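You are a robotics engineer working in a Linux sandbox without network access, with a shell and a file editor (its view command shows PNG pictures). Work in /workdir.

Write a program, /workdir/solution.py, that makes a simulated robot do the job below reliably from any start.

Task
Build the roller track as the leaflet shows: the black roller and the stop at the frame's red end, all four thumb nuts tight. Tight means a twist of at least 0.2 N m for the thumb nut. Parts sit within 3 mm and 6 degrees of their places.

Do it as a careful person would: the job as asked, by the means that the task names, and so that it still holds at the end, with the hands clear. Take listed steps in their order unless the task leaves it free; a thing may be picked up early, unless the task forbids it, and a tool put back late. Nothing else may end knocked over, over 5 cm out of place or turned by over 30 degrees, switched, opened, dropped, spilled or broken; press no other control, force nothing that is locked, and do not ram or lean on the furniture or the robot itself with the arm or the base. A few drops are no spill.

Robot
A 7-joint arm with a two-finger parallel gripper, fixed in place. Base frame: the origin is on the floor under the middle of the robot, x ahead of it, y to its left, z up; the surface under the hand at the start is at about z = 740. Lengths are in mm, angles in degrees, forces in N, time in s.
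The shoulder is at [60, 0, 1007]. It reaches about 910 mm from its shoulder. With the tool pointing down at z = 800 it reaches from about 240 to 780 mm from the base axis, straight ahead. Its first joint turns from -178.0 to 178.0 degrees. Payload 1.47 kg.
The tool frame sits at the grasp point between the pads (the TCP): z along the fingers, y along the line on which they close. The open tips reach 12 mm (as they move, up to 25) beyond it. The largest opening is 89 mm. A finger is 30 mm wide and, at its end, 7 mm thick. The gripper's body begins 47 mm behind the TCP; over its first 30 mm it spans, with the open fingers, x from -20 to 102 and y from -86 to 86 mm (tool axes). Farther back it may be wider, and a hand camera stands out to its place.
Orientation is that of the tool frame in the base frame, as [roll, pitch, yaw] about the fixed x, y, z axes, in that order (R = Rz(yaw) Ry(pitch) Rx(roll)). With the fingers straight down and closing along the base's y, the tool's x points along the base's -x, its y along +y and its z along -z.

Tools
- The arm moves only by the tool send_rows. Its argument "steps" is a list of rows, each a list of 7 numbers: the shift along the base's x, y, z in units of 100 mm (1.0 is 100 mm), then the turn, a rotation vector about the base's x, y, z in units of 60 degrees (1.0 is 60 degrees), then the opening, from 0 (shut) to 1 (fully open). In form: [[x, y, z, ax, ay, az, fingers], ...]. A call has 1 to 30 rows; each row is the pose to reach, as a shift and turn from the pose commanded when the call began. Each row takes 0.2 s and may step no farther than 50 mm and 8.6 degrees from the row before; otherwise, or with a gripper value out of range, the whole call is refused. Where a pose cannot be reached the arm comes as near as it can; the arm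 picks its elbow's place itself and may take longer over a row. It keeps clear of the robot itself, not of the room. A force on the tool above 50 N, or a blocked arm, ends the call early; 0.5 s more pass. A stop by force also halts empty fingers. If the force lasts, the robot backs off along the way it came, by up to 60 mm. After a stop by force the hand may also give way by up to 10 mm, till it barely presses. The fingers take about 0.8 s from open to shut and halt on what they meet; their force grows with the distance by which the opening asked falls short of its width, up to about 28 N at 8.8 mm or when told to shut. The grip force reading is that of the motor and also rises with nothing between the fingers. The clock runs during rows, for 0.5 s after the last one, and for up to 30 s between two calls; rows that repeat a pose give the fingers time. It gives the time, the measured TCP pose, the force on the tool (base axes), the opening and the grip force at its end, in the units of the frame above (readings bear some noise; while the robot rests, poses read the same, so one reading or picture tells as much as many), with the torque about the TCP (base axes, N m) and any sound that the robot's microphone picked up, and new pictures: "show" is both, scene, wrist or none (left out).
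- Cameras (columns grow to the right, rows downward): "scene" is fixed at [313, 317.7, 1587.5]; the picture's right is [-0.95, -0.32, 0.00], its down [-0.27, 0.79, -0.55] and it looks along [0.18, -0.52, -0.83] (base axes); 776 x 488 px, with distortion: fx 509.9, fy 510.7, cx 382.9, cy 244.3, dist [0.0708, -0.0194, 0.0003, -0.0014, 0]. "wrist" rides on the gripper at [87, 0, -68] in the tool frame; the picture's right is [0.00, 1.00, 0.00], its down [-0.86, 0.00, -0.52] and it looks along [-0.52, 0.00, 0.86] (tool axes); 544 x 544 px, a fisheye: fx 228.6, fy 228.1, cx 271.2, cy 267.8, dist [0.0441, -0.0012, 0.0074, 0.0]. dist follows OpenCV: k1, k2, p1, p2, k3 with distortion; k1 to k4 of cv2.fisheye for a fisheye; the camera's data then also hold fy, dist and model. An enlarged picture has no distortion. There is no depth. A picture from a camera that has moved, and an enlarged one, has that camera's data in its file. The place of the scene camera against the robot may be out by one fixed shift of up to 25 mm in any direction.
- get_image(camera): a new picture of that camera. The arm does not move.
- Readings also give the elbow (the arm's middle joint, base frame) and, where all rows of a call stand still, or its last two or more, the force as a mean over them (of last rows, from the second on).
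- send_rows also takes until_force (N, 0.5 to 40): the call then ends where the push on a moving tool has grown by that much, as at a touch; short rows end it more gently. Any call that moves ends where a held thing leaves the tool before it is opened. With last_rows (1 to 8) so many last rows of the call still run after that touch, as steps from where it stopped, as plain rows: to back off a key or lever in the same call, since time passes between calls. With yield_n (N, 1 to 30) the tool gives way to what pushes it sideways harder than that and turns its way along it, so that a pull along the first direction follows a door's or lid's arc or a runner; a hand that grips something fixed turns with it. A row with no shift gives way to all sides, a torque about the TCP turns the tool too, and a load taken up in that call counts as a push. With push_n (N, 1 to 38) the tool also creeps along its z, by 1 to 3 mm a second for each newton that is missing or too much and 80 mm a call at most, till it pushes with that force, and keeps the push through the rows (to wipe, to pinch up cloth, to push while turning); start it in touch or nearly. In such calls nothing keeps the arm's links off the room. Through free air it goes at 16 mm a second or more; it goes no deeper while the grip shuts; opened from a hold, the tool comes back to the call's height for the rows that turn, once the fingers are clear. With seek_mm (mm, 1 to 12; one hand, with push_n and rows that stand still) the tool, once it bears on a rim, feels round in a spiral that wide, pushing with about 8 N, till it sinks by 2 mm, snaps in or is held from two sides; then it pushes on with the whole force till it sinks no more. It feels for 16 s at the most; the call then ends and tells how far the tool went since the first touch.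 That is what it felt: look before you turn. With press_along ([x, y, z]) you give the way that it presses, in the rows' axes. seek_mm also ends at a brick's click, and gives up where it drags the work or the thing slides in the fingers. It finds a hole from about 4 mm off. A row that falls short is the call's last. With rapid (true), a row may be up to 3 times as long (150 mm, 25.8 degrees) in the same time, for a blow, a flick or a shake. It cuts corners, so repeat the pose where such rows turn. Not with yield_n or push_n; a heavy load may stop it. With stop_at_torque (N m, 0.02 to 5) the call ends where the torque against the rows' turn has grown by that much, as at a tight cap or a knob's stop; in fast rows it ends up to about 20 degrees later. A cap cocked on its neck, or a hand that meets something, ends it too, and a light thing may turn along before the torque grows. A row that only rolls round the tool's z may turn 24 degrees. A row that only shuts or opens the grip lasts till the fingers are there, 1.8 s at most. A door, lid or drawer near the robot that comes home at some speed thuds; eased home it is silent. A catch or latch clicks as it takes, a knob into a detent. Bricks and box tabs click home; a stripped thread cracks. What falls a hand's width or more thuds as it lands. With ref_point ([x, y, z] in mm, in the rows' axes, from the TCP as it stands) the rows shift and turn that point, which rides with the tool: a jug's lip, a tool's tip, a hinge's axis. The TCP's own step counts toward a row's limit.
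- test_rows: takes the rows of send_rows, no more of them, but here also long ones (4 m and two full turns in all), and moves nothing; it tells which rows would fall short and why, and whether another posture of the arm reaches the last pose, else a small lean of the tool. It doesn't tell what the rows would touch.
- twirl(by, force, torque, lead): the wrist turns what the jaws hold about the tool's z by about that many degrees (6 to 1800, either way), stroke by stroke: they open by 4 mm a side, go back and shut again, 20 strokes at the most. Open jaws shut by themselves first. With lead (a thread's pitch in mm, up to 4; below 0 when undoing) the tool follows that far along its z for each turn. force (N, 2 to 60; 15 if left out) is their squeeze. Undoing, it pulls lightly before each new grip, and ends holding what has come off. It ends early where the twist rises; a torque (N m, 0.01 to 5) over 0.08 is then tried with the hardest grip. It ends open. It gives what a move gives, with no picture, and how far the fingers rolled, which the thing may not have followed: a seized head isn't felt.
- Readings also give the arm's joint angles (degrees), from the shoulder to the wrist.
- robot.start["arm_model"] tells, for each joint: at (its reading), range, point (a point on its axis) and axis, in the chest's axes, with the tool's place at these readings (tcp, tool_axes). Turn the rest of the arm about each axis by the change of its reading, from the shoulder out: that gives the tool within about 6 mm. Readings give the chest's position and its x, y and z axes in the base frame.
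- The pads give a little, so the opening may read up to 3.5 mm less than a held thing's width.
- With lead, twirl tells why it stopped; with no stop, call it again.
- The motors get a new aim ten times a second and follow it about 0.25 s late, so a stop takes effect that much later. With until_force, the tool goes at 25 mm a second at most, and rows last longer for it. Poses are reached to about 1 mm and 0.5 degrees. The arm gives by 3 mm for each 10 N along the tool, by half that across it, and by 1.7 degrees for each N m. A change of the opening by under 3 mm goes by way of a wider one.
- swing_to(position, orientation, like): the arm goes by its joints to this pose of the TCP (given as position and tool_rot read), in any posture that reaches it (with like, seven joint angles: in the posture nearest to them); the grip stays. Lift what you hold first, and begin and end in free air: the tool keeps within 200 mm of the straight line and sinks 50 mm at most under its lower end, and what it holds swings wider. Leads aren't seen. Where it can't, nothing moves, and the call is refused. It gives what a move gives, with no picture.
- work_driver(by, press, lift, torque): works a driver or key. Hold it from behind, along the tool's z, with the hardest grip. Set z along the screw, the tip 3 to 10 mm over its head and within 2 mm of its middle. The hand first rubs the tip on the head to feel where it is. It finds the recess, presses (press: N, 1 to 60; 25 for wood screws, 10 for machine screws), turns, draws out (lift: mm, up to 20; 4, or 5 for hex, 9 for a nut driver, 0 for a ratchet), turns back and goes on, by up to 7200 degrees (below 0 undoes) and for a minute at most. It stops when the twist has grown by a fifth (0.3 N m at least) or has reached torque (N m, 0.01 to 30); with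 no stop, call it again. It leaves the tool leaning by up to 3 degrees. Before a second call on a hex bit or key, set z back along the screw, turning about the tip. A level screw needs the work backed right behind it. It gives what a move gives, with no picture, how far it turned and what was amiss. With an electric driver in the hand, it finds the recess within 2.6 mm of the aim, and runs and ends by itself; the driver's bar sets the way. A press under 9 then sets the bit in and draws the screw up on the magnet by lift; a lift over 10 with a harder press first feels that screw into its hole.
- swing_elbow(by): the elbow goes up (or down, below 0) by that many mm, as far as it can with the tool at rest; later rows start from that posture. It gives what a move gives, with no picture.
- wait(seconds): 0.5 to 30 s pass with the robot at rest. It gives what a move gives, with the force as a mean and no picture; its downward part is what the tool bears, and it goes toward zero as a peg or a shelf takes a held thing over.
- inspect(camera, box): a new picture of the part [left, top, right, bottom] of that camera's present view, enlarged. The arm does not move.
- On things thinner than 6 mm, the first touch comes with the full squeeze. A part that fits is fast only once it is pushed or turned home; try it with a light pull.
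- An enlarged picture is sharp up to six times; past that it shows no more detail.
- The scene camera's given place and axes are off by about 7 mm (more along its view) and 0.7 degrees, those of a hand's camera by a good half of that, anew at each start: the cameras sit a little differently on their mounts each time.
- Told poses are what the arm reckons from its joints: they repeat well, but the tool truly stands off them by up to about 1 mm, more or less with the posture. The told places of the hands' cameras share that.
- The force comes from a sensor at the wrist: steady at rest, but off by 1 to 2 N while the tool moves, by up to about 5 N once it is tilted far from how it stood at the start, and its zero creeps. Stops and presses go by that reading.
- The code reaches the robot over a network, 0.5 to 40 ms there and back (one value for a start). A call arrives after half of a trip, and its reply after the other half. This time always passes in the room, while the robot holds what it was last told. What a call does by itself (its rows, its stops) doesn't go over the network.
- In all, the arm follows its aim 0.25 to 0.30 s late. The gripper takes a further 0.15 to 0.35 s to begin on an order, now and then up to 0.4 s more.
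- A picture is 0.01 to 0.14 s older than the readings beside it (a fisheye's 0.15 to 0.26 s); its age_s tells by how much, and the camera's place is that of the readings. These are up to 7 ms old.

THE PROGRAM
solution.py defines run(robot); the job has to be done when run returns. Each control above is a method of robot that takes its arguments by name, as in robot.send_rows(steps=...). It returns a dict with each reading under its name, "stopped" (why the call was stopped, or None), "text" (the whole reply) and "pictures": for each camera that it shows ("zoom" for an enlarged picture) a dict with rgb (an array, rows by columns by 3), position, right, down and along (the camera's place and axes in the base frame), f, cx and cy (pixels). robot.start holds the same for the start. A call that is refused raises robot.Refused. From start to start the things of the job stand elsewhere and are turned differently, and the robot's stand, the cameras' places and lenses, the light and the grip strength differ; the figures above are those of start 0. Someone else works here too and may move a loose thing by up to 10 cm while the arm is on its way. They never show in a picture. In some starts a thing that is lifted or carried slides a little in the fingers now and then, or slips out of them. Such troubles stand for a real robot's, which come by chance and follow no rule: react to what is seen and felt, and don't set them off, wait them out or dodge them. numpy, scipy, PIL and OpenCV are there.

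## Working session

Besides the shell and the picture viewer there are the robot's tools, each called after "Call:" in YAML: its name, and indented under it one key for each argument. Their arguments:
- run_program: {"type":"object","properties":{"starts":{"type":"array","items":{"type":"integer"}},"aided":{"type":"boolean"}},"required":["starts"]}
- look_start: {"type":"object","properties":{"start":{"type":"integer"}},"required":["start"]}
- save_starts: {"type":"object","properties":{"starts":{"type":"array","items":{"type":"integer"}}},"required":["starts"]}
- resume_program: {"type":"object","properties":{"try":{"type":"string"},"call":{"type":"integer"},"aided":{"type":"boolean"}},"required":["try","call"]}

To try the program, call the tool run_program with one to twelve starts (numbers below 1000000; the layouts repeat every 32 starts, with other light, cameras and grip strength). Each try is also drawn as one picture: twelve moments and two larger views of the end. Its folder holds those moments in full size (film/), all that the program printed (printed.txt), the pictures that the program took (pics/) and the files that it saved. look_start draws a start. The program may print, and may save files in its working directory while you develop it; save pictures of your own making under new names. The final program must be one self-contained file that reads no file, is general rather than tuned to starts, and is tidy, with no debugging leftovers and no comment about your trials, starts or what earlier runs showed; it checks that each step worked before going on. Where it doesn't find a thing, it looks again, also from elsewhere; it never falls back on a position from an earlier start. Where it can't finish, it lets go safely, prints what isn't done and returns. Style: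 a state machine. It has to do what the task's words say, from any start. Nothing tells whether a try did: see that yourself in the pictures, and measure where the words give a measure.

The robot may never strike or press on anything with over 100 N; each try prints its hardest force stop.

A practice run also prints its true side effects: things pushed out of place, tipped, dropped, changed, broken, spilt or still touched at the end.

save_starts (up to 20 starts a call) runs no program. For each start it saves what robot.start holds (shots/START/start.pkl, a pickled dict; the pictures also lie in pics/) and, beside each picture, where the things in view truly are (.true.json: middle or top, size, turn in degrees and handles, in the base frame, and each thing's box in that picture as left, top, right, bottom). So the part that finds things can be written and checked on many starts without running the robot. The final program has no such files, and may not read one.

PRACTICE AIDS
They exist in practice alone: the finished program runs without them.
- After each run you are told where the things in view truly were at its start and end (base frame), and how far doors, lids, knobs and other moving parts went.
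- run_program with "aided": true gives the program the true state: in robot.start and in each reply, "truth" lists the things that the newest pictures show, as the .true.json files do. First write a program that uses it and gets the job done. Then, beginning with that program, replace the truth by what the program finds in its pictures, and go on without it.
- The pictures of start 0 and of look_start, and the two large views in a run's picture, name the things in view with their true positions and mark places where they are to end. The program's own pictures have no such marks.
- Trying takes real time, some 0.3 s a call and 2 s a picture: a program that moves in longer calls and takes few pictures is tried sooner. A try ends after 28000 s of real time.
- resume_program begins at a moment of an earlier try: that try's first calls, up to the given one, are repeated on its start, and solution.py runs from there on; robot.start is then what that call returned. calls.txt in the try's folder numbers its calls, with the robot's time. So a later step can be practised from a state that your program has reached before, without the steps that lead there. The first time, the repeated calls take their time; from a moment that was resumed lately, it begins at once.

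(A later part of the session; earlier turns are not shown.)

Call:
run_program:
  starts: [1062,1032,1033,1034,1035,1037,1038,1039,1040,1041,1042,1044]

```text
start 1062: the program ran to its end; ended at 838 s after 485 calls; force stops 0; side effects: none; picture: runs/037_start1062/film.png
truly, at the start (base frame, mm): track frame middle [593.0, 279.0, 773.0], turned -42.0 degrees; steel roller middle [245.0, 378.0, 763.0], turned 45.0 degrees; steel roller middle [282.0, 416.0, 763.0], turned 45.0 degrees; steel roller middle [357.0, 491.0, 763.0], turned 45.0 degrees; steel roller middle [394.0, 529.0, 763.0], turned 45.0 degrees; steel roller middle [432.0, 566.0, 763.0], turned 45.0 degrees; steel roller middle [469.0, 604.0, 763.0], turned 45.0 degrees; brake roller middle [320.0, 453.0, 763.0], turned 45.0 degrees; end stop middle [920.0, 65.0, 774.0], turned -58.0 degrees; guide rail middle [731.0, 67.0, 750.0], turned -134.0 degrees; guide rail middle [785.0, 31.0, 750.0], turned 45.0 degrees; thumb nut middle [431.0, 211.0, 755.0], turned -7.0 degrees; thumb nut middle [421.0, 134.0, 755.0], turned 150.0 degrees; thumb nut middle [542.0, 61.0, 755.0], turned 51.0 degrees; thumb nut middle [476.0, 80.0, 755.0], turned -83.0 degrees; roller rack middle [357.0, 490.0, 755.0], turned 45.0 degrees
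truly, at the end (base frame, mm): track frame middle [593.0, 279.0, 773.0], turned -42.0 degrees; steel roller middle [509.0, 356.0, 781.0], turned -42.0 degrees; steel roller middle [477.0, 386.0, 781.0], turned -42.0 degrees; steel roller middle [542.0, 327.0, 781.0], turned -42.0 degrees; steel roller middle [575.0, 297.0, 781.0], turned -42.0 degrees; steel roller middle [606.0, 267.0, 781.0], turned -42.0 degrees; steel roller middle [640.0, 238.0, 781.0], turned -42.0 degrees; brake roller middle [673.0, 208.0, 781.0], turned -42.0 degrees; end stop middle [705.0, 177.0, 797.0], turned -42.0 degrees; guide rail middle [653.0, 350.0, 800.0], turned -42.0 degrees; guide rail middle [529.0, 213.0, 800.0], turned 137.0 degrees; thumb nut middle [607.0, 136.0, 809.0], turned -51.0 degrees; thumb nut middle [736.0, 278.0, 809.0], turned 116.0 degrees; thumb nut middle [445.0, 284.0, 809.0], turned 44.0 degrees; thumb nut middle [574.0, 426.0, 809.0], turned -95.0 degrees; roller rack middle [356.0, 490.0, 755.0], turned 45.0 degrees

start 1032: the program ran to its end; ended at 973 s after 538 calls; force stops 0; side effects: none; picture: runs/037_start1032/film.png
truly, at the start (base frame, mm): track frame middle [493.0, -280.0, 773.0], turned -87.0 degrees; steel roller middle [393.0, 58.0, 763.0], turned -4.0 degrees; steel roller middle [446.0, 54.0, 763.0], turned -4.0 degrees; steel roller middle [552.0, 47.0, 763.0], turned -4.0 degrees; steel roller middle [605.0, 43.0, 763.0], turned -4.0 degrees; steel roller middle [658.0, 39.0, 763.0], turned -4.0 degrees; steel roller middle [711.0, 35.0, 763.0], turned -4.0 degrees; brake roller middle [499.0, 51.0, 763.0], turned -4.0 degrees; end stop middle [526.0, -673.0, 774.0], turned -98.0 degrees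; guide rail middle [455.0, -501.0, 750.0], turned 2.0 degrees; guide rail middle [440.0, -574.0, 750.0], turned -3.0 degrees; thumb nut middle [276.0, -148.0, 755.0], turned -26.0 degrees; thumb nut middle [311.0, -232.0, 755.0], turned -168.0 degrees; thumb nut middle [273.0, -383.0, 755.0], turned 162.0 degrees; thumb nut middle [334.0, -350.0, 755.0], turned -157.0 degrees; roller rack middle [551.0, 47.0, 755.0], turned -4.0 degrees
truly, at the end (base frame, mm): track frame middle [493.0, -280.0, 773.0], turned -87.0 degrees; steel roller middle [488.0, -167.0, 781.0], turned -87.0 degrees; steel roller middle [490.0, -211.0, 781.0], turned -87.0 degrees; steel roller middle [484.0, -123.0, 781.0], turned -87.0 degrees; steel roller middle [492.0, -254.0, 781.0], turned -87.0 degrees; steel roller middle [494.0, -298.0, 781.0], turned -87.0 degrees; steel roller middle [497.0, -343.0, 781.0], turned -87.0 degrees; brake roller middle [500.0, -387.0, 781.0], turned -87.0 degrees; end stop middle [500.0, -431.0, 797.0], turned -87.0 degrees; guide rail middle [585.0, -272.0, 800.0], turned -87.0 degrees; guide rail middle [402.0, -283.0, 800.0], turned 94.0 degrees; thumb nut middle [595.0, -381.0, 809.0], turned -56.0 degrees; thumb nut middle [582.0, -162.0, 809.0], turned -163.0 degrees; thumb nut middle [404.0, -392.0, 809.0], turned 158.0 degrees; thumb nut middle [391.0, -173.0, 809.0], turned -145.0 degrees; roller rack middle [551.0, 47.0, 755.0], turned -4.0 degrees
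Setback at far rail: the rail doesn't go over its studs.
Setback at far rail: the rail doesn't go over its studs.
Setback at far rail: the rail doesn't go over its studs.

start 1033: the program ran to its end; ended at 815 s after 468 calls; force stops 0; side effects: none; picture: runs/037_start1033/film.png
truly, at the start (base frame, mm): track frame middle [573.0, 263.0, 773.0], turned -46.0 degrees; steel roller middle [244.0, 391.0, 763.0], turned 50.0 degrees; steel roller middle [278.0, 432.0, 763.0], turned 50.0 degrees; steel roller middle [346.0, 514.0, 763.0], turned 50.0 degrees; steel roller middle [380.0, 555.0, 763.0], turned 50.0 degrees; steel roller middle [413.0, 596.0, 763.0], turned 50.0 degrees; steel roller middle [447.0, 637.0, 763.0], turned 50.0 degrees; brake roller middle [312.0, 473.0, 763.0], turned 50.0 degrees; end stop middle [892.0, 1.0, 774.0], turned -53.0 degrees; guide rail middle [710.0, 49.0, 750.0], turned 43.0 degrees; guide rail middle [772.0, 13.0, 750.0], turned 45.0 degrees; thumb nut middle [321.0, 223.0, 755.0], turned -5.0 degrees; thumb nut middle [558.0, 59.0, 755.0], turned 150.0 degrees; thumb nut middle [444.0, 93.0, 755.0], turned 159.0 degrees; thumb nut middle [529.0, 1.0, 755.0], turned -34.0 degrees
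truly, at the end (base frame, mm): track frame middle [572.0, 262.0, 773.0], turned -46.0 degrees; steel roller middle [495.0, 345.0, 781.0], turned -46.0 degrees; steel roller middle [464.0, 377.0, 781.0], turned -46.0 degrees; steel roller middle [525.0, 313.0, 781.0], turned -46.0 degrees; steel roller middle [555.0, 281.0, 781.0], turned -46.0 degrees; steel roller middle [586.0, 249.0, 781.0], turned -46.0 degrees; steel roller middle [616.0, 217.0, 781.0], turned -46.0 degrees; brake roller middle [646.0, 185.0, 781.0], turned -46.0 degrees; end stop middle [678.0, 154.0, 797.0], turned -46.0 degrees; guide rail middle [637.0, 329.0, 800.0], turned -46.0 degrees; guide rail middle [505.0, 201.0, 800.0], turned 134.0 degrees; thumb nut middle [716.0, 252.0, 809.0], turned -65.0 degrees; thumb nut middle [425.0, 278.0, 809.0], turned -104.0 degrees; thumb nut middle [563.0, 410.0, 809.0], turned 162.0 degrees; thumb nut middle [577.0, 119.0, 809.0], turned -55.0 degrees; roller rack middle [345.0, 512.0, 755.0], turned 50.0 degrees
Setback at thumb nut on the far rail at the plain end: the fingers didn't close on the part.

start 1034: the program ran to its end; ended at 967 s after 533 calls; force stops 0; side effects: none; picture: runs/037_start1034/film.png
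truly, at the start (base frame, mm): track frame middle [429.0, -363.0, 773.0], turned 94.0 degrees; steel roller middle [267.0, -61.0, 763.0], turned -2.0 degrees; steel roller middle [320.0, -63.0, 763.0], turned -2.0 degrees; steel roller middle [426.0, -67.0, 763.0], turned -2.0 degrees; steel roller middle [479.0, -68.0, 763.0], turned -2.0 degrees; steel roller middle [532.0, -70.0, 763.0], turned -2.0 degrees; steel roller middle [585.0, -72.0, 763.0], turned -2.0 degrees; brake roller middle [373.0, -65.0, 763.0], turned -2.0 degrees; end stop middle [386.0, -782.0, 774.0], turned -65.0 degrees; guide rail middle [426.0, -621.0, 750.0], turned -3.0 degrees; guide rail middle [405.0, -686.0, 750.0], turned 0.0 degrees; thumb nut middle [270.0, -333.0, 755.0], turned -81.0 degrees; thumb nut middle [270.0, -238.0, 755.0], turned -29.0 degrees; thumb nut middle [250.0, -400.0, 755.0], turned -161.0 degrees; thumb nut middle [234.0, -482.0, 755.0], turned -32.0 degrees; roller rack middle [425.0, -66.0, 755.0], turned -2.0 degrees
truly, at the end (base frame, mm): track frame middle [429.0, -363.0, 773.0], turned 94.0 degrees; steel roller middle [441.0, -521.0, 781.0], turned 94.0 degrees; steel roller middle [438.0, -477.0, 781.0], turned -86.0 degrees; steel roller middle [435.0, -433.0, 781.0], turned -86.0 degrees; steel roller middle [431.0, -389.0, 781.0], turned -86.0 degrees; steel roller middle [428.0, -345.0, 781.0], turned -86.0 degrees; steel roller middle [426.0, -301.0, 781.0], turned 94.0 degrees; brake roller middle [422.0, -257.0, 781.0], turned 94.0 degrees; end stop middle [420.0, -213.0, 797.0], turned -86.0 degrees; guide rail middle [521.0, -361.0, 800.0], turned -87.0 degrees; guide rail middle [338.0, -373.0, 800.0], turned 94.0 degrees; thumb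 nut middle [532.0, -470.0, 809.0], turned -115.0 degrees; thumb nut middle [518.0, -250.0, 809.0], turned -70.0 degrees; thumb nut middle [326.0, -263.0, 809.0], turned -171.0 degrees; thumb nut middle [341.0, -482.0, 809.0], turned -52.0 degrees; stop holder middle [391.0, -796.0, 753.0], turned -65.0 degrees
Setback at steel roller in slot 1: no part is in sight that the hand can take.
Setback at steel roller in slot 1: the part doesn't settle in the fingers.
Setback at steel roller in slot 6: the part doesn't settle in the fingers.
Setback at black roller in slot 7: the part doesn't settle in the fingers.
Setback at stop in slot 8: the part doesn't go onto its seat.
Setback at far rail: stopped in row 8: the held thing left the tool; the commanded pose is now the measured one.
Setback at thumb nut on the far rail at the plain end: the frame is not to be seen.

start 1035: the program ran to its end; ended at 857 s after 521 calls; force stops 0; side effects: none; picture: runs/037_start1035/film.png
truly, at the start (base frame, mm): track frame middle [342.0, 546.0, 773.0], turned -1.0 degrees; steel roller middle [25.0, 314.0, 763.0], turned 84.0 degrees; steel roller middle [30.0, 366.0, 763.0], turned 84.0 degrees; steel roller middle [41.0, 472.0, 763.0], turned 84.0 degrees; steel roller middle [47.0, 525.0, 763.0], turned 84.0 degrees; steel roller middle [53.0, 577.0, 763.0], turned 84.0 degrees; steel roller middle [58.0, 630.0, 763.0], turned 84.0 degrees; brake roller middle [36.0, 419.0, 763.0], turned 84.0 degrees; end stop middle [694.0, 500.0, 774.0], turned 0.0 degrees; guide rail middle [754.0, 449.0, 750.0], turned 91.0 degrees; guide rail middle [615.0, 464.0, 750.0], turned 88.0 degrees; thumb nut middle [178.0, 310.0, 755.0], turned -19.0 degrees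; thumb nut middle [341.0, 350.0, 755.0], turned -70.0 degrees; thumb nut middle [216.0, 379.0, 755.0], turned -108.0 degrees; thumb nut middle [390.0, 278.0, 755.0], turned -45.0 degrees
truly, at the end (base frame, mm): track frame middle [341.0, 546.0, 773.0], turned -1.0 degrees; steel roller middle [184.0, 550.0, 781.0], turned -1.0 degrees; steel roller middle [228.0, 549.0, 781.0], turned -1.0 degrees; steel roller middle [272.0, 549.0, 781.0], turned -1.0 degrees; steel roller middle [316.0, 548.0, 781.0], turned -1.0 degrees; steel roller middle [360.0, 547.0, 781.0], turned -1.0 degrees; steel roller middle [404.0, 546.0, 781.0], turned -1.0 degrees; brake roller middle [448.0, 545.0, 781.0], turned -1.0 degrees; end stop middle [493.0, 542.0, 797.0], turned -1.0 degrees; guide rail middle [336.0, 455.0, 800.0], turned 179.0 degrees; guide rail middle [340.0, 639.0, 800.0], turned -1.0 degrees; thumb nut middle [450.0, 640.0, 809.0], turned -60.0 degrees; thumb nut middle [227.0, 452.0, 809.0], turned -80.0 degrees; thumb nut middle [230.0, 644.0, 809.0], turned -134.0 degrees; thumb nut middle [447.0, 448.0, 809.0], turned -72.0 degrees; roller rack middle [41.0, 471.0, 755.0], turned 84.0 degrees
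Setback at stop in slot 8: the part doesn't go onto its seat.
Setback at far rail: stopped in row 5: the held thing left the tool; the commanded pose is now the measured one.

start 1037: the program ran to its end; ended at 862 s after 496 calls; force stops 0; side effects: none; picture: runs/037_start1037/film.png
truly, at the start (base frame, mm): track frame middle [332.0, 508.0, 773.0], turned 2.0 degrees; steel roller middle [16.0, 271.0, 763.0], turned 91.0 degrees; steel roller middle [15.0, 324.0, 763.0], turned 91.0 degrees; steel roller middle [13.0, 430.0, 763.0], turned 91.0 degrees; steel roller middle [12.0, 483.0, 763.0], turned 91.0 degrees; steel roller middle [11.0, 536.0, 763.0], turned 91.0 degrees; steel roller middle [10.0, 589.0, 763.0], turned 91.0 degrees; brake roller middle [14.0, 377.0, 763.0], turned 91.0 degrees; end stop middle [724.0, 498.0, 774.0], turned 14.0 degrees; guide rail middle [568.0, 476.0, 750.0], turned 94.0 degrees; guide rail middle [636.0, 455.0, 750.0], turned 90.0 degrees; thumb nut middle [147.0, 315.0, 755.0], turned -40.0 degrees; thumb nut middle [290.0, 346.0, 755.0], turned 106.0 degrees; thumb nut middle [425.0, 349.0, 755.0], turned -38.0 degrees; thumb nut middle [381.0, 291.0, 755.0], turned 122.0 degrees; roller rack middle [13.0, 430.0, 755.0], turned 91.0 degrees
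truly, at the end (base frame, mm): track frame middle [332.0, 508.0, 773.0], turned 2.0 degrees; steel roller middle [175.0, 503.0, 781.0], turned 2.0 degrees; steel roller middle [219.0, 504.0, 781.0], turned 2.0 degrees; steel roller middle [263.0, 506.0, 781.0], turned 2.0 degrees; steel roller middle [307.0, 507.0, 781.0], turned 2.0 degrees; steel roller middle [350.0, 510.0, 781.0], turned 2.0 degrees; steel roller middle [394.0, 511.0, 781.0], turned 2.0 degrees; brake roller middle [439.0, 512.0, 781.0], turned 2.0 degrees; end stop middle [483.0, 514.0, 797.0], turned 2.0 degrees; guide rail middle [326.0, 600.0, 800.0], turned 2.0 degrees; guide rail middle [333.0, 416.0, 800.0], turned -178.0 degrees; thumb nut middle [435.0, 608.0, 809.0], turned -81.0 degrees; thumb nut middle [216.0, 600.0, 809.0], turned 97.0 degrees; thumb nut middle [223.0, 408.0, 809.0], turned 41.0 degrees; thumb nut middle [443.0, 416.0, 809.0], turned 97.0 degrees; roller rack middle [13.0, 429.0, 755.0], turned 91.0 degrees
Setback at steel roller in slot 2: the part doesn't sit in its place.

start 1038: the program ran to its end; ended at 786 s after 459 calls; force stops 0; side effects: none; picture: runs/037_start1038/film.png
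truly, at the start (base frame, mm): track frame middle [474.0, -266.0, 773.0], turned -93.0 degrees; steel roller middle [322.0, 60.0, 763.0], turned -4.0 degrees; steel roller middle [375.0, 56.0, 763.0], turned -4.0 degrees; steel roller middle [481.0, 49.0, 763.0], turned -4.0 degrees; steel roller middle [534.0, 45.0, 763.0], turned -4.0 degrees; steel roller middle [587.0, 42.0, 763.0], turned -4.0 degrees; steel roller middle [640.0, 38.0, 763.0], turned -4.0 degrees; brake roller middle [428.0, 52.0, 763.0], turned -4.0 degrees; end stop middle [546.0, -689.0, 774.0], turned -105.0 degrees; guide rail middle [470.0, -513.0, 750.0], turned -1.0 degrees; guide rail middle [433.0, -589.0, 750.0], turned 1.0 degrees; thumb nut middle [306.0, -153.0, 755.0], turned 100.0 degrees; thumb nut middle [312.0, -254.0, 755.0], turned 169.0 degrees; thumb nut middle [260.0, -263.0, 755.0], turned -90.0 degrees; thumb nut middle [296.0, -438.0, 755.0], turned 39.0 degrees
truly, at the end (base frame, mm): track frame middle [473.0, -266.0, 773.0], turned -93.0 degrees; steel roller middle [481.0, -110.0, 781.0], turned -93.0 degrees; steel roller middle [478.0, -153.0, 781.0], turned -93.0 degrees; steel roller middle [477.0, -197.0, 781.0], turned -93.0 degrees; steel roller middle [475.0, -241.0, 781.0], turned -93.0 degrees; steel roller middle [473.0, -285.0, 781.0], turned -93.0 degrees; steel roller middle [471.0, -329.0, 781.0], turned -93.0 degrees; brake roller middle [468.0, -374.0, 781.0], turned -93.0 degrees; end stop middle [465.0, -417.0, 797.0], turned -93.0 degrees; guide rail middle [566.0, -268.0, 800.0], turned -93.0 degrees; guide rail middle [382.0, -259.0, 800.0], turned 87.0 degrees; thumb nut middle [564.0, -377.0, 809.0], turned 71.0 degrees; thumb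 nut middle [373.0, -369.0, 809.0], turned 137.0 degrees; thumb nut middle [575.0, -158.0, 809.0], turned -86.0 degrees; thumb nut middle [383.0, -149.0, 809.0], turned 53.0 degrees; roller rack middle [479.0, 49.0, 755.0], turned -4.0 degrees

start 1039: the program ran to its end; ended at 873 s after 496 calls; force stops 0; side effects: none; picture: runs/037_start1039/film.png
truly, at the start (base frame, mm): track frame middle [572.0, 255.0, 773.0], turned -43.0 degrees; steel roller middle [184.0, 316.0, 763.0], turned 42.0 degrees; steel roller middle [223.0, 351.0, 763.0], turned 42.0 degrees; steel roller middle [302.0, 422.0, 763.0], turned 42.0 degrees; steel roller middle [341.0, 457.0, 763.0], turned 42.0 degrees; steel roller middle [381.0, 492.0, 763.0], turned 42.0 degrees; steel roller middle [420.0, 528.0, 763.0], turned 42.0 degrees; brake roller middle [263.0, 386.0, 763.0], turned 42.0 degrees; end stop middle [753.0, -128.0, 774.0], turned -54.0 degrees; guide rail middle [741.0, 71.0, 750.0], turned 45.0 degrees; guide rail middle [736.0, -22.0, 750.0], turned 45.0 degrees; thumb nut middle [347.0, 133.0, 755.0], turned 173.0 degrees; thumb nut middle [403.0, 173.0, 755.0], turned -97.0 degrees; thumb nut middle [433.0, 54.0, 755.0], turned 146.0 degrees; thumb nut middle [582.0, 26.0, 755.0], turned -16.0 degrees; roller rack middle [301.0, 421.0, 755.0], turned 42.0 degrees
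truly, at the end (base frame, mm): track frame middle [572.0, 255.0, 773.0], turned -43.0 degrees; steel roller middle [489.0, 333.0, 781.0], turned -43.0 degrees; steel roller middle [522.0, 303.0, 781.0], turned -44.0 degrees; steel roller middle [458.0, 363.0, 781.0], turned -43.0 degrees; steel roller middle [553.0, 273.0, 781.0], turned -43.0 degrees; steel roller middle [586.0, 243.0, 781.0], turned -43.0 degrees; steel roller middle [618.0, 213.0, 781.0], turned -43.0 degrees; brake roller middle [650.0, 182.0, 781.0], turned -43.0 degrees; end stop middle [682.0, 152.0, 797.0], turned -43.0 degrees; guide rail middle [507.0, 191.0, 800.0], turned 137.0 degrees; guide rail middle [634.0, 324.0, 800.0], turned -43.0 degrees; thumb nut middle [716.0, 252.0, 809.0], turned 137.0 degrees; thumb nut middle [584.0, 112.0, 809.0], turned -133.0 degrees; thumb nut middle [556.0, 403.0, 809.0], turned 139.0 degrees; thumb nut middle [424.0, 263.0, 809.0], turned -5.0 degrees; roller rack middle [301.0, 421.0, 755.0], turned 42.0 degrees

start 1040: the program ran to its end; ended at 864 s after 483 calls; force stops 0; side effects: none; picture: runs/037_start1040/film.png
truly, at the start (base frame, mm): track frame middle [528.0, -210.0, 773.0], turned -97.0 degrees; steel roller middle [328.0, 88.0, 763.0], turned 12.0 degrees; steel roller middle [380.0, 99.0, 763.0], turned 12.0 degrees; steel roller middle [483.0, 122.0, 763.0], turned 12.0 degrees; steel roller middle [535.0, 134.0, 763.0], turned 12.0 degrees; steel roller middle [587.0, 145.0, 763.0], turned 12.0 degrees; steel roller middle [638.0, 156.0, 763.0], turned 12.0 degrees; brake roller middle [431.0, 111.0, 763.0], turned 12.0 degrees; end stop middle [480.0, -612.0, 774.0], turned -78.0 degrees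; guide rail middle [483.0, -446.0, 750.0], turned 3.0 degrees; guide rail middle [477.0, -526.0, 750.0], turned 1.0 degrees; thumb nut middle [329.0, -72.0, 755.0], turned -38.0 degrees; thumb nut middle [318.0, -136.0, 755.0], turned 80.0 degrees; thumb nut middle [364.0, -249.0, 755.0], turned -98.0 degrees; thumb nut middle [320.0, -367.0, 755.0], turned 65.0 degrees
truly, at the end (base frame, mm): track frame middle [528.0, -210.0, 773.0], turned -97.0 degrees; steel roller middle [549.0, -54.0, 781.0], turned -97.0 degrees; steel roller middle [543.0, -97.0, 781.0], turned -97.0 degrees; steel roller middle [537.0, -141.0, 781.0], turned -97.0 degrees; steel roller middle [532.0, -185.0, 781.0], turned -97.0 degrees; steel roller middle [527.0, -228.0, 781.0], turned -97.0 degrees; steel roller middle [520.0, -272.0, 781.0], turned -97.0 degrees; brake roller middle [513.0, -315.0, 781.0], turned -97.0 degrees; end stop middle [509.0, -360.0, 797.0], turned -97.0 degrees; guide rail middle [619.0, -219.0, 800.0], turned -98.0 degrees; guide rail middle [437.0, -196.0, 800.0], turned 83.0 degrees; thumb nut middle [637.0, -110.0, 809.0], turned 69.0 degrees; thumb nut middle [419.0, -303.0, 809.0], turned -117.0 degrees; thumb nut middle [447.0, -85.0, 809.0], turned 82.0 degrees; roller rack middle [483.0, 122.0, 755.0], turned 12.0 degrees
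Setback at steel roller in slot 6: stopped in row 7: the held thing left the tool; the commanded pose is now the measured one.
Setback at far rail: the part doesn't settle in the fingers.

start 1041: the program ran to its end; ended at 808 s after 485 calls; force stops 0; side effects: none; picture: runs/037_start1041/film.png
truly, at the start (base frame, mm): track frame middle [592.0, 279.0, 773.0], turned -42.0 degrees; steel roller middle [192.0, 376.0, 763.0], turned 42.0 degrees; steel roller middle [231.0, 411.0, 763.0], turned 42.0 degrees; steel roller middle [311.0, 481.0, 763.0], turned 42.0 degrees; steel roller middle [350.0, 516.0, 763.0], turned 42.0 degrees; steel roller middle [390.0, 551.0, 763.0], turned 42.0 degrees; steel roller middle [430.0, 586.0, 763.0], turned 42.0 degrees; brake roller middle [271.0, 446.0, 763.0], turned 42.0 degrees; end stop middle [873.0, 5.0, 774.0], turned -71.0 degrees; guide rail middle [705.0, 56.0, 750.0], turned 44.0 degrees; guide rail middle [780.0, 42.0, 750.0], turned 45.0 degrees; thumb nut middle [290.0, 234.0, 755.0], turned -49.0 degrees; thumb nut middle [358.0, 277.0, 755.0], turned 26.0 degrees; thumb nut middle [462.0, 178.0, 755.0], turned 144.0 degrees; thumb nut middle [514.0, 130.0, 755.0], turned -108.0 degrees
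truly, at the end (base frame, mm): track frame middle [592.0, 279.0, 773.0], turned -42.0 degrees; steel roller middle [507.0, 355.0, 781.0], turned -42.0 degrees; steel roller middle [541.0, 325.0, 781.0], turned -42.0 degrees; steel roller middle [475.0, 384.0, 781.0], turned -42.0 degrees; steel roller middle [573.0, 296.0, 781.0], turned -42.0 degrees; steel roller middle [606.0, 266.0, 781.0], turned -42.0 degrees; steel roller middle [640.0, 238.0, 781.0], turned -42.0 degrees; brake roller middle [673.0, 208.0, 781.0], turned -42.0 degrees; end stop middle [705.0, 179.0, 797.0], turned -42.0 degrees; guide rail middle [651.0, 349.0, 800.0], turned -42.0 degrees; guide rail middle [528.0, 212.0, 800.0], turned 138.0 degrees; thumb nut middle [735.0, 279.0, 809.0], turned -104.0 degrees; thumb nut middle [571.0, 426.0, 809.0], turned -12.0 degrees; thumb nut middle [608.0, 136.0, 809.0], turned 110.0 degrees; thumb nut middle [443.0, 282.0, 809.0], turned -134.0 degrees; roller rack middle [310.0, 480.0, 755.0], turned 42.0 degrees

start 1042: the program ran to its end; ended at 965 s after 629 calls; force stops 0; side effects: none; picture: runs/037_start1042/film.png
truly, at the start (base frame, mm): track frame middle [578.0, 28.0, 773.0], turned -84.0 degrees; steel roller middle [342.0, 393.0, 763.0], turned -8.0 degrees; steel roller middle [394.0, 386.0, 763.0], turned -8.0 degrees; steel roller middle [499.0, 371.0, 763.0], turned -8.0 degrees; steel roller middle [551.0, 363.0, 763.0], turned -8.0 degrees; steel roller middle [604.0, 356.0, 763.0], turned -8.0 degrees; steel roller middle [656.0, 348.0, 763.0], turned -8.0 degrees; brake roller middle [446.0, 378.0, 763.0], turned -8.0 degrees; end stop middle [668.0, -336.0, 774.0], turned -73.0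 degrees; guide rail middle [640.0, -441.0, 750.0], turned 7.0 degrees; guide rail middle [494.0, -244.0, 750.0], turned -4.0 degrees; thumb nut middle [404.0, 135.0, 755.0], turned -73.0 degrees; thumb nut middle [389.0, 51.0, 755.0], turned -47.0 degrees; thumb nut middle [337.0, 25.0, 755.0], turned -172.0 degrees; thumb nut middle [384.0, -118.0, 755.0], turned -27.0 degrees; stop holder middle [668.0, -336.0, 753.0], turned -73.0 degrees
truly, at the end (base frame, mm): track frame middle [577.0, 28.0, 773.0], turned -84.0 degrees; steel roller middle [562.0, 178.0, 790.0], turned -81.0 degrees; steel roller middle [564.0, 141.0, 781.0], turned 96.0 degrees; steel roller middle [570.0, 97.0, 781.0], turned -84.0 degrees; steel roller middle [575.0, 53.0, 781.0], turned -84.0 degrees; steel roller middle [580.0, 9.0, 781.0], turned -84.0 degrees; steel roller middle [585.0, -34.0, 781.0], turned -84.0 degrees; brake roller middle [589.0, -78.0, 781.0], turned 96.0 degrees; end stop middle [595.0, -122.0, 797.0], turned -84.0 degrees; guide rail middle [486.0, 21.0, 803.0], turned 96.0 degrees; guide rail middle [669.0, 41.0, 800.0], turned -84.0 degrees; thumb nut middle [469.0, 130.0, 814.0], turned -92.0 degrees; thumb nut middle [660.0, 151.0, 809.0], turned -64.0 degrees; thumb nut middle [685.0, -68.0, 809.0], turned 148.0 degrees; thumb nut middle [494.0, -89.0, 810.0], turned 31.0 degrees; roller rack middle [498.0, 371.0, 755.0], turned -8.0 degrees
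Setback at black roller in slot 7: stopped in row 10: the held thing left the tool; the commanded pose is now the measured one.
Setback at black roller in slot 7: the part doesn't settle in the fingers.
Setback at far rail: the fingers didn't close on the part.

start 1044: the program ran to its end; ended at 2772 s after 717 calls; force stops 0; side effects: none; picture: runs/037_start1044/film.png
truly, at the start (base frame, mm): track frame middle [630.0, 189.0, 773.0], turned -39.0 degrees; steel roller middle [330.0, 341.0, 763.0], turned 42.0 degrees; steel roller middle [370.0, 376.0, 763.0], turned 42.0 degrees; steel roller middle [449.0, 447.0, 763.0], turned 42.0 degrees; steel roller middle [489.0, 482.0, 763.0], turned 42.0 degrees; steel roller middle [529.0, 517.0, 763.0], turned 42.0 degrees; steel roller middle [568.0, 552.0, 763.0], turned 42.0 degrees; brake roller middle [410.0, 412.0, 763.0], turned 42.0 degrees; end stop middle [898.0, -95.0, 774.0], turned -35.0 degrees; guide rail middle [741.0, -62.0, 750.0], turned 45.0 degrees; guide rail middle [804.0, -84.0, 750.0], turned 46.0 degrees; thumb nut middle [410.0, 179.0, 755.0], turned 39.0 degrees; thumb nut middle [544.0, 5.0, 755.0], turned 76.0 degrees; thumb nut middle [612.0, -36.0, 755.0], turned -30.0 degrees; thumb nut middle [562.0, -95.0, 755.0], turned 100.0 degrees; roller rack middle [449.0, 446.0, 755.0], turned 42.0 degrees
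truly, at the end (base frame, mm): track frame middle [629.0, 189.0, 773.0], turned -39.0 degrees; steel roller middle [542.0, 261.0, 781.0], turned -39.0 degrees; steel roller middle [507.0, 288.0, 781.0], turned -39.0 degrees; steel roller middle [576.0, 233.0, 781.0], turned -39.0 degrees; steel roller middle [610.0, 206.0, 781.0], turned -39.0 degrees; steel roller middle [644.0, 177.0, 781.0], turned -39.0 degrees; steel roller middle [678.0, 150.0, 781.0], turned -39.0 degrees; brake roller middle [713.0, 122.0, 781.0], turned -39.0 degrees; end stop middle [748.0, 95.0, 797.0], turned -39.0 degrees; guide rail middle [685.0, 262.0, 800.0], turned -39.0 degrees; guide rail middle [569.0, 120.0, 800.0], turned 141.0 degrees; thumb nut middle [773.0, 197.0, 809.0], turned 4.0 degrees; thumb nut middle [686.0, 311.0, 751.0], turned 92.0 degrees; thumb nut middle [602.0, 335.0, 809.0], turned -22.0 degrees; thumb nut middle [652.0, 47.0, 809.0], turned 82.0 degrees; roller track leaflet middle [855.0, 325.0, 873.0], turned -45.0 degrees
Setback at thumb nut on the far rail at the plain end: the part doesn't sit in its place.
Setback at thumb nut on the far rail at the plain end: the fingers didn't close on the part.
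Setback at thumb nut on the near rail at the plain end: no part is in sight that the hand can take.
Setback at thumb nut on the near rail at the plain end: no part is in sight that the hand can take.
Setback at thumb nut on the near rail at the plain end: no part is in sight that the hand can take.
Setback at thumb nut on the near rail at the plain end: no part is in sight that the hand can take.
Setback at thumb nut on the near rail at the plain end: no part is in sight that the hand can take.
Setback at thumb nut on the near rail at the plain end: no part is in sight that the hand can take.
Setback at thumb nut on the near rail at the plain end: no part is in sight that the hand can take.
Setback at thumb nut on the near rail at the plain end: no part is in sight that the hand can take.
Setback at thumb nut on the near rail at the plain end: no part is in sight that the hand can take.
Setback at thumb nut on the near rail at the plain end: no part is in sight that the hand can take.
Setback at thumb nut on the near rail at the plain end: no part is in sight that the hand can take.
Setback at thumb nut on the near rail at the plain end: no part is in sight that the hand can take.
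Setback at thumb nut on the near rail at the plain end: no part is in sight that the hand can take.
Not done: thumb nut on the near rail at the plain end.
```

```bash
cd /workdir; cmp solution.py /tmp/solution_037.py && echo same; ls runs/037_start1040/film | tail -4
```

```text
same
08_486s.png
09_671s.png
10_745s.png
11_864s.png
```

View /workdir/runs/037_start1040/film.png

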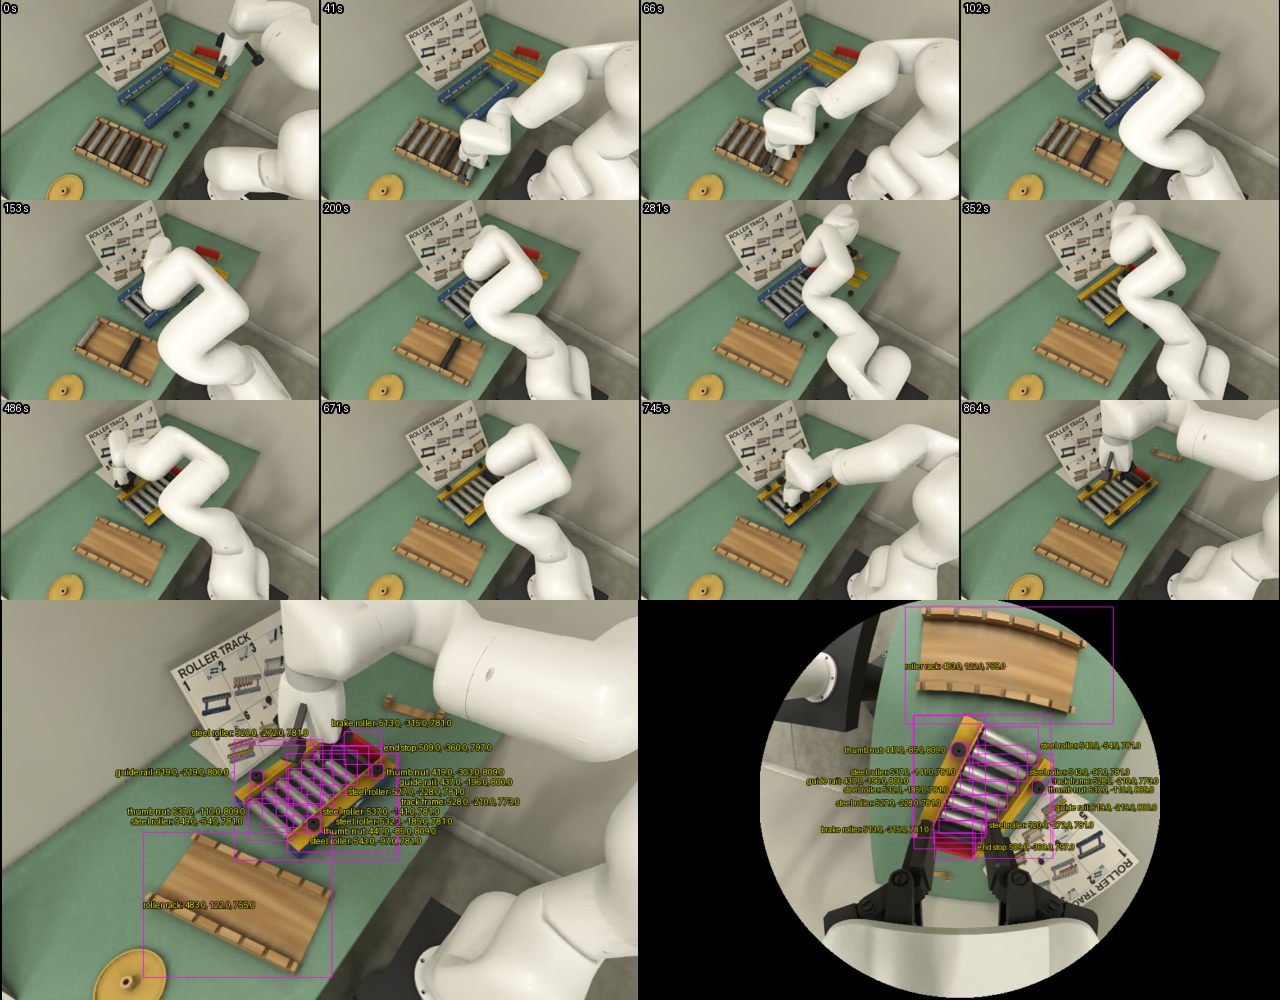

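View /workdir/runs/037_start1042/film.png

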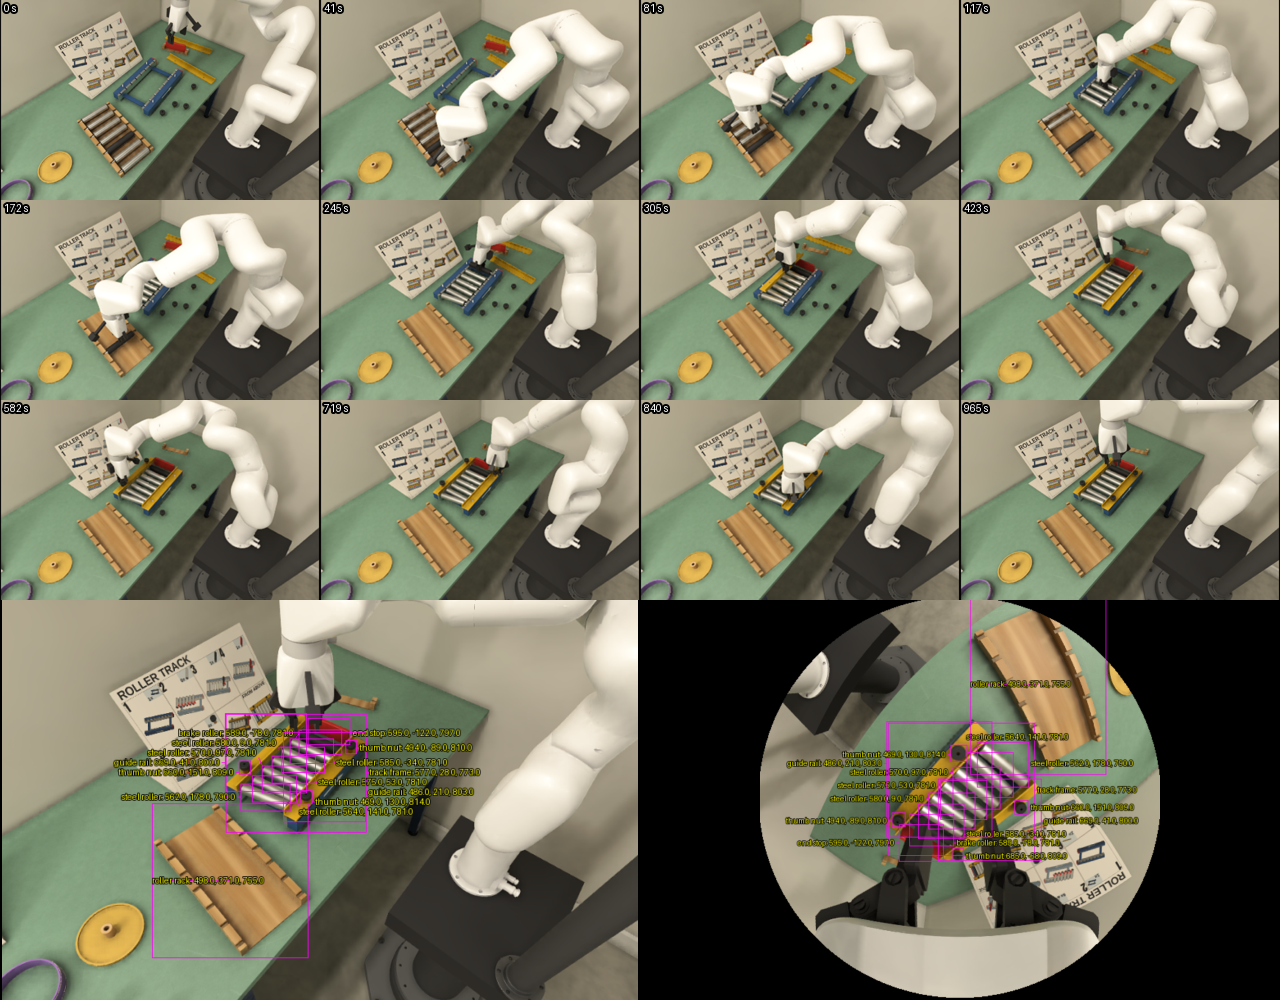

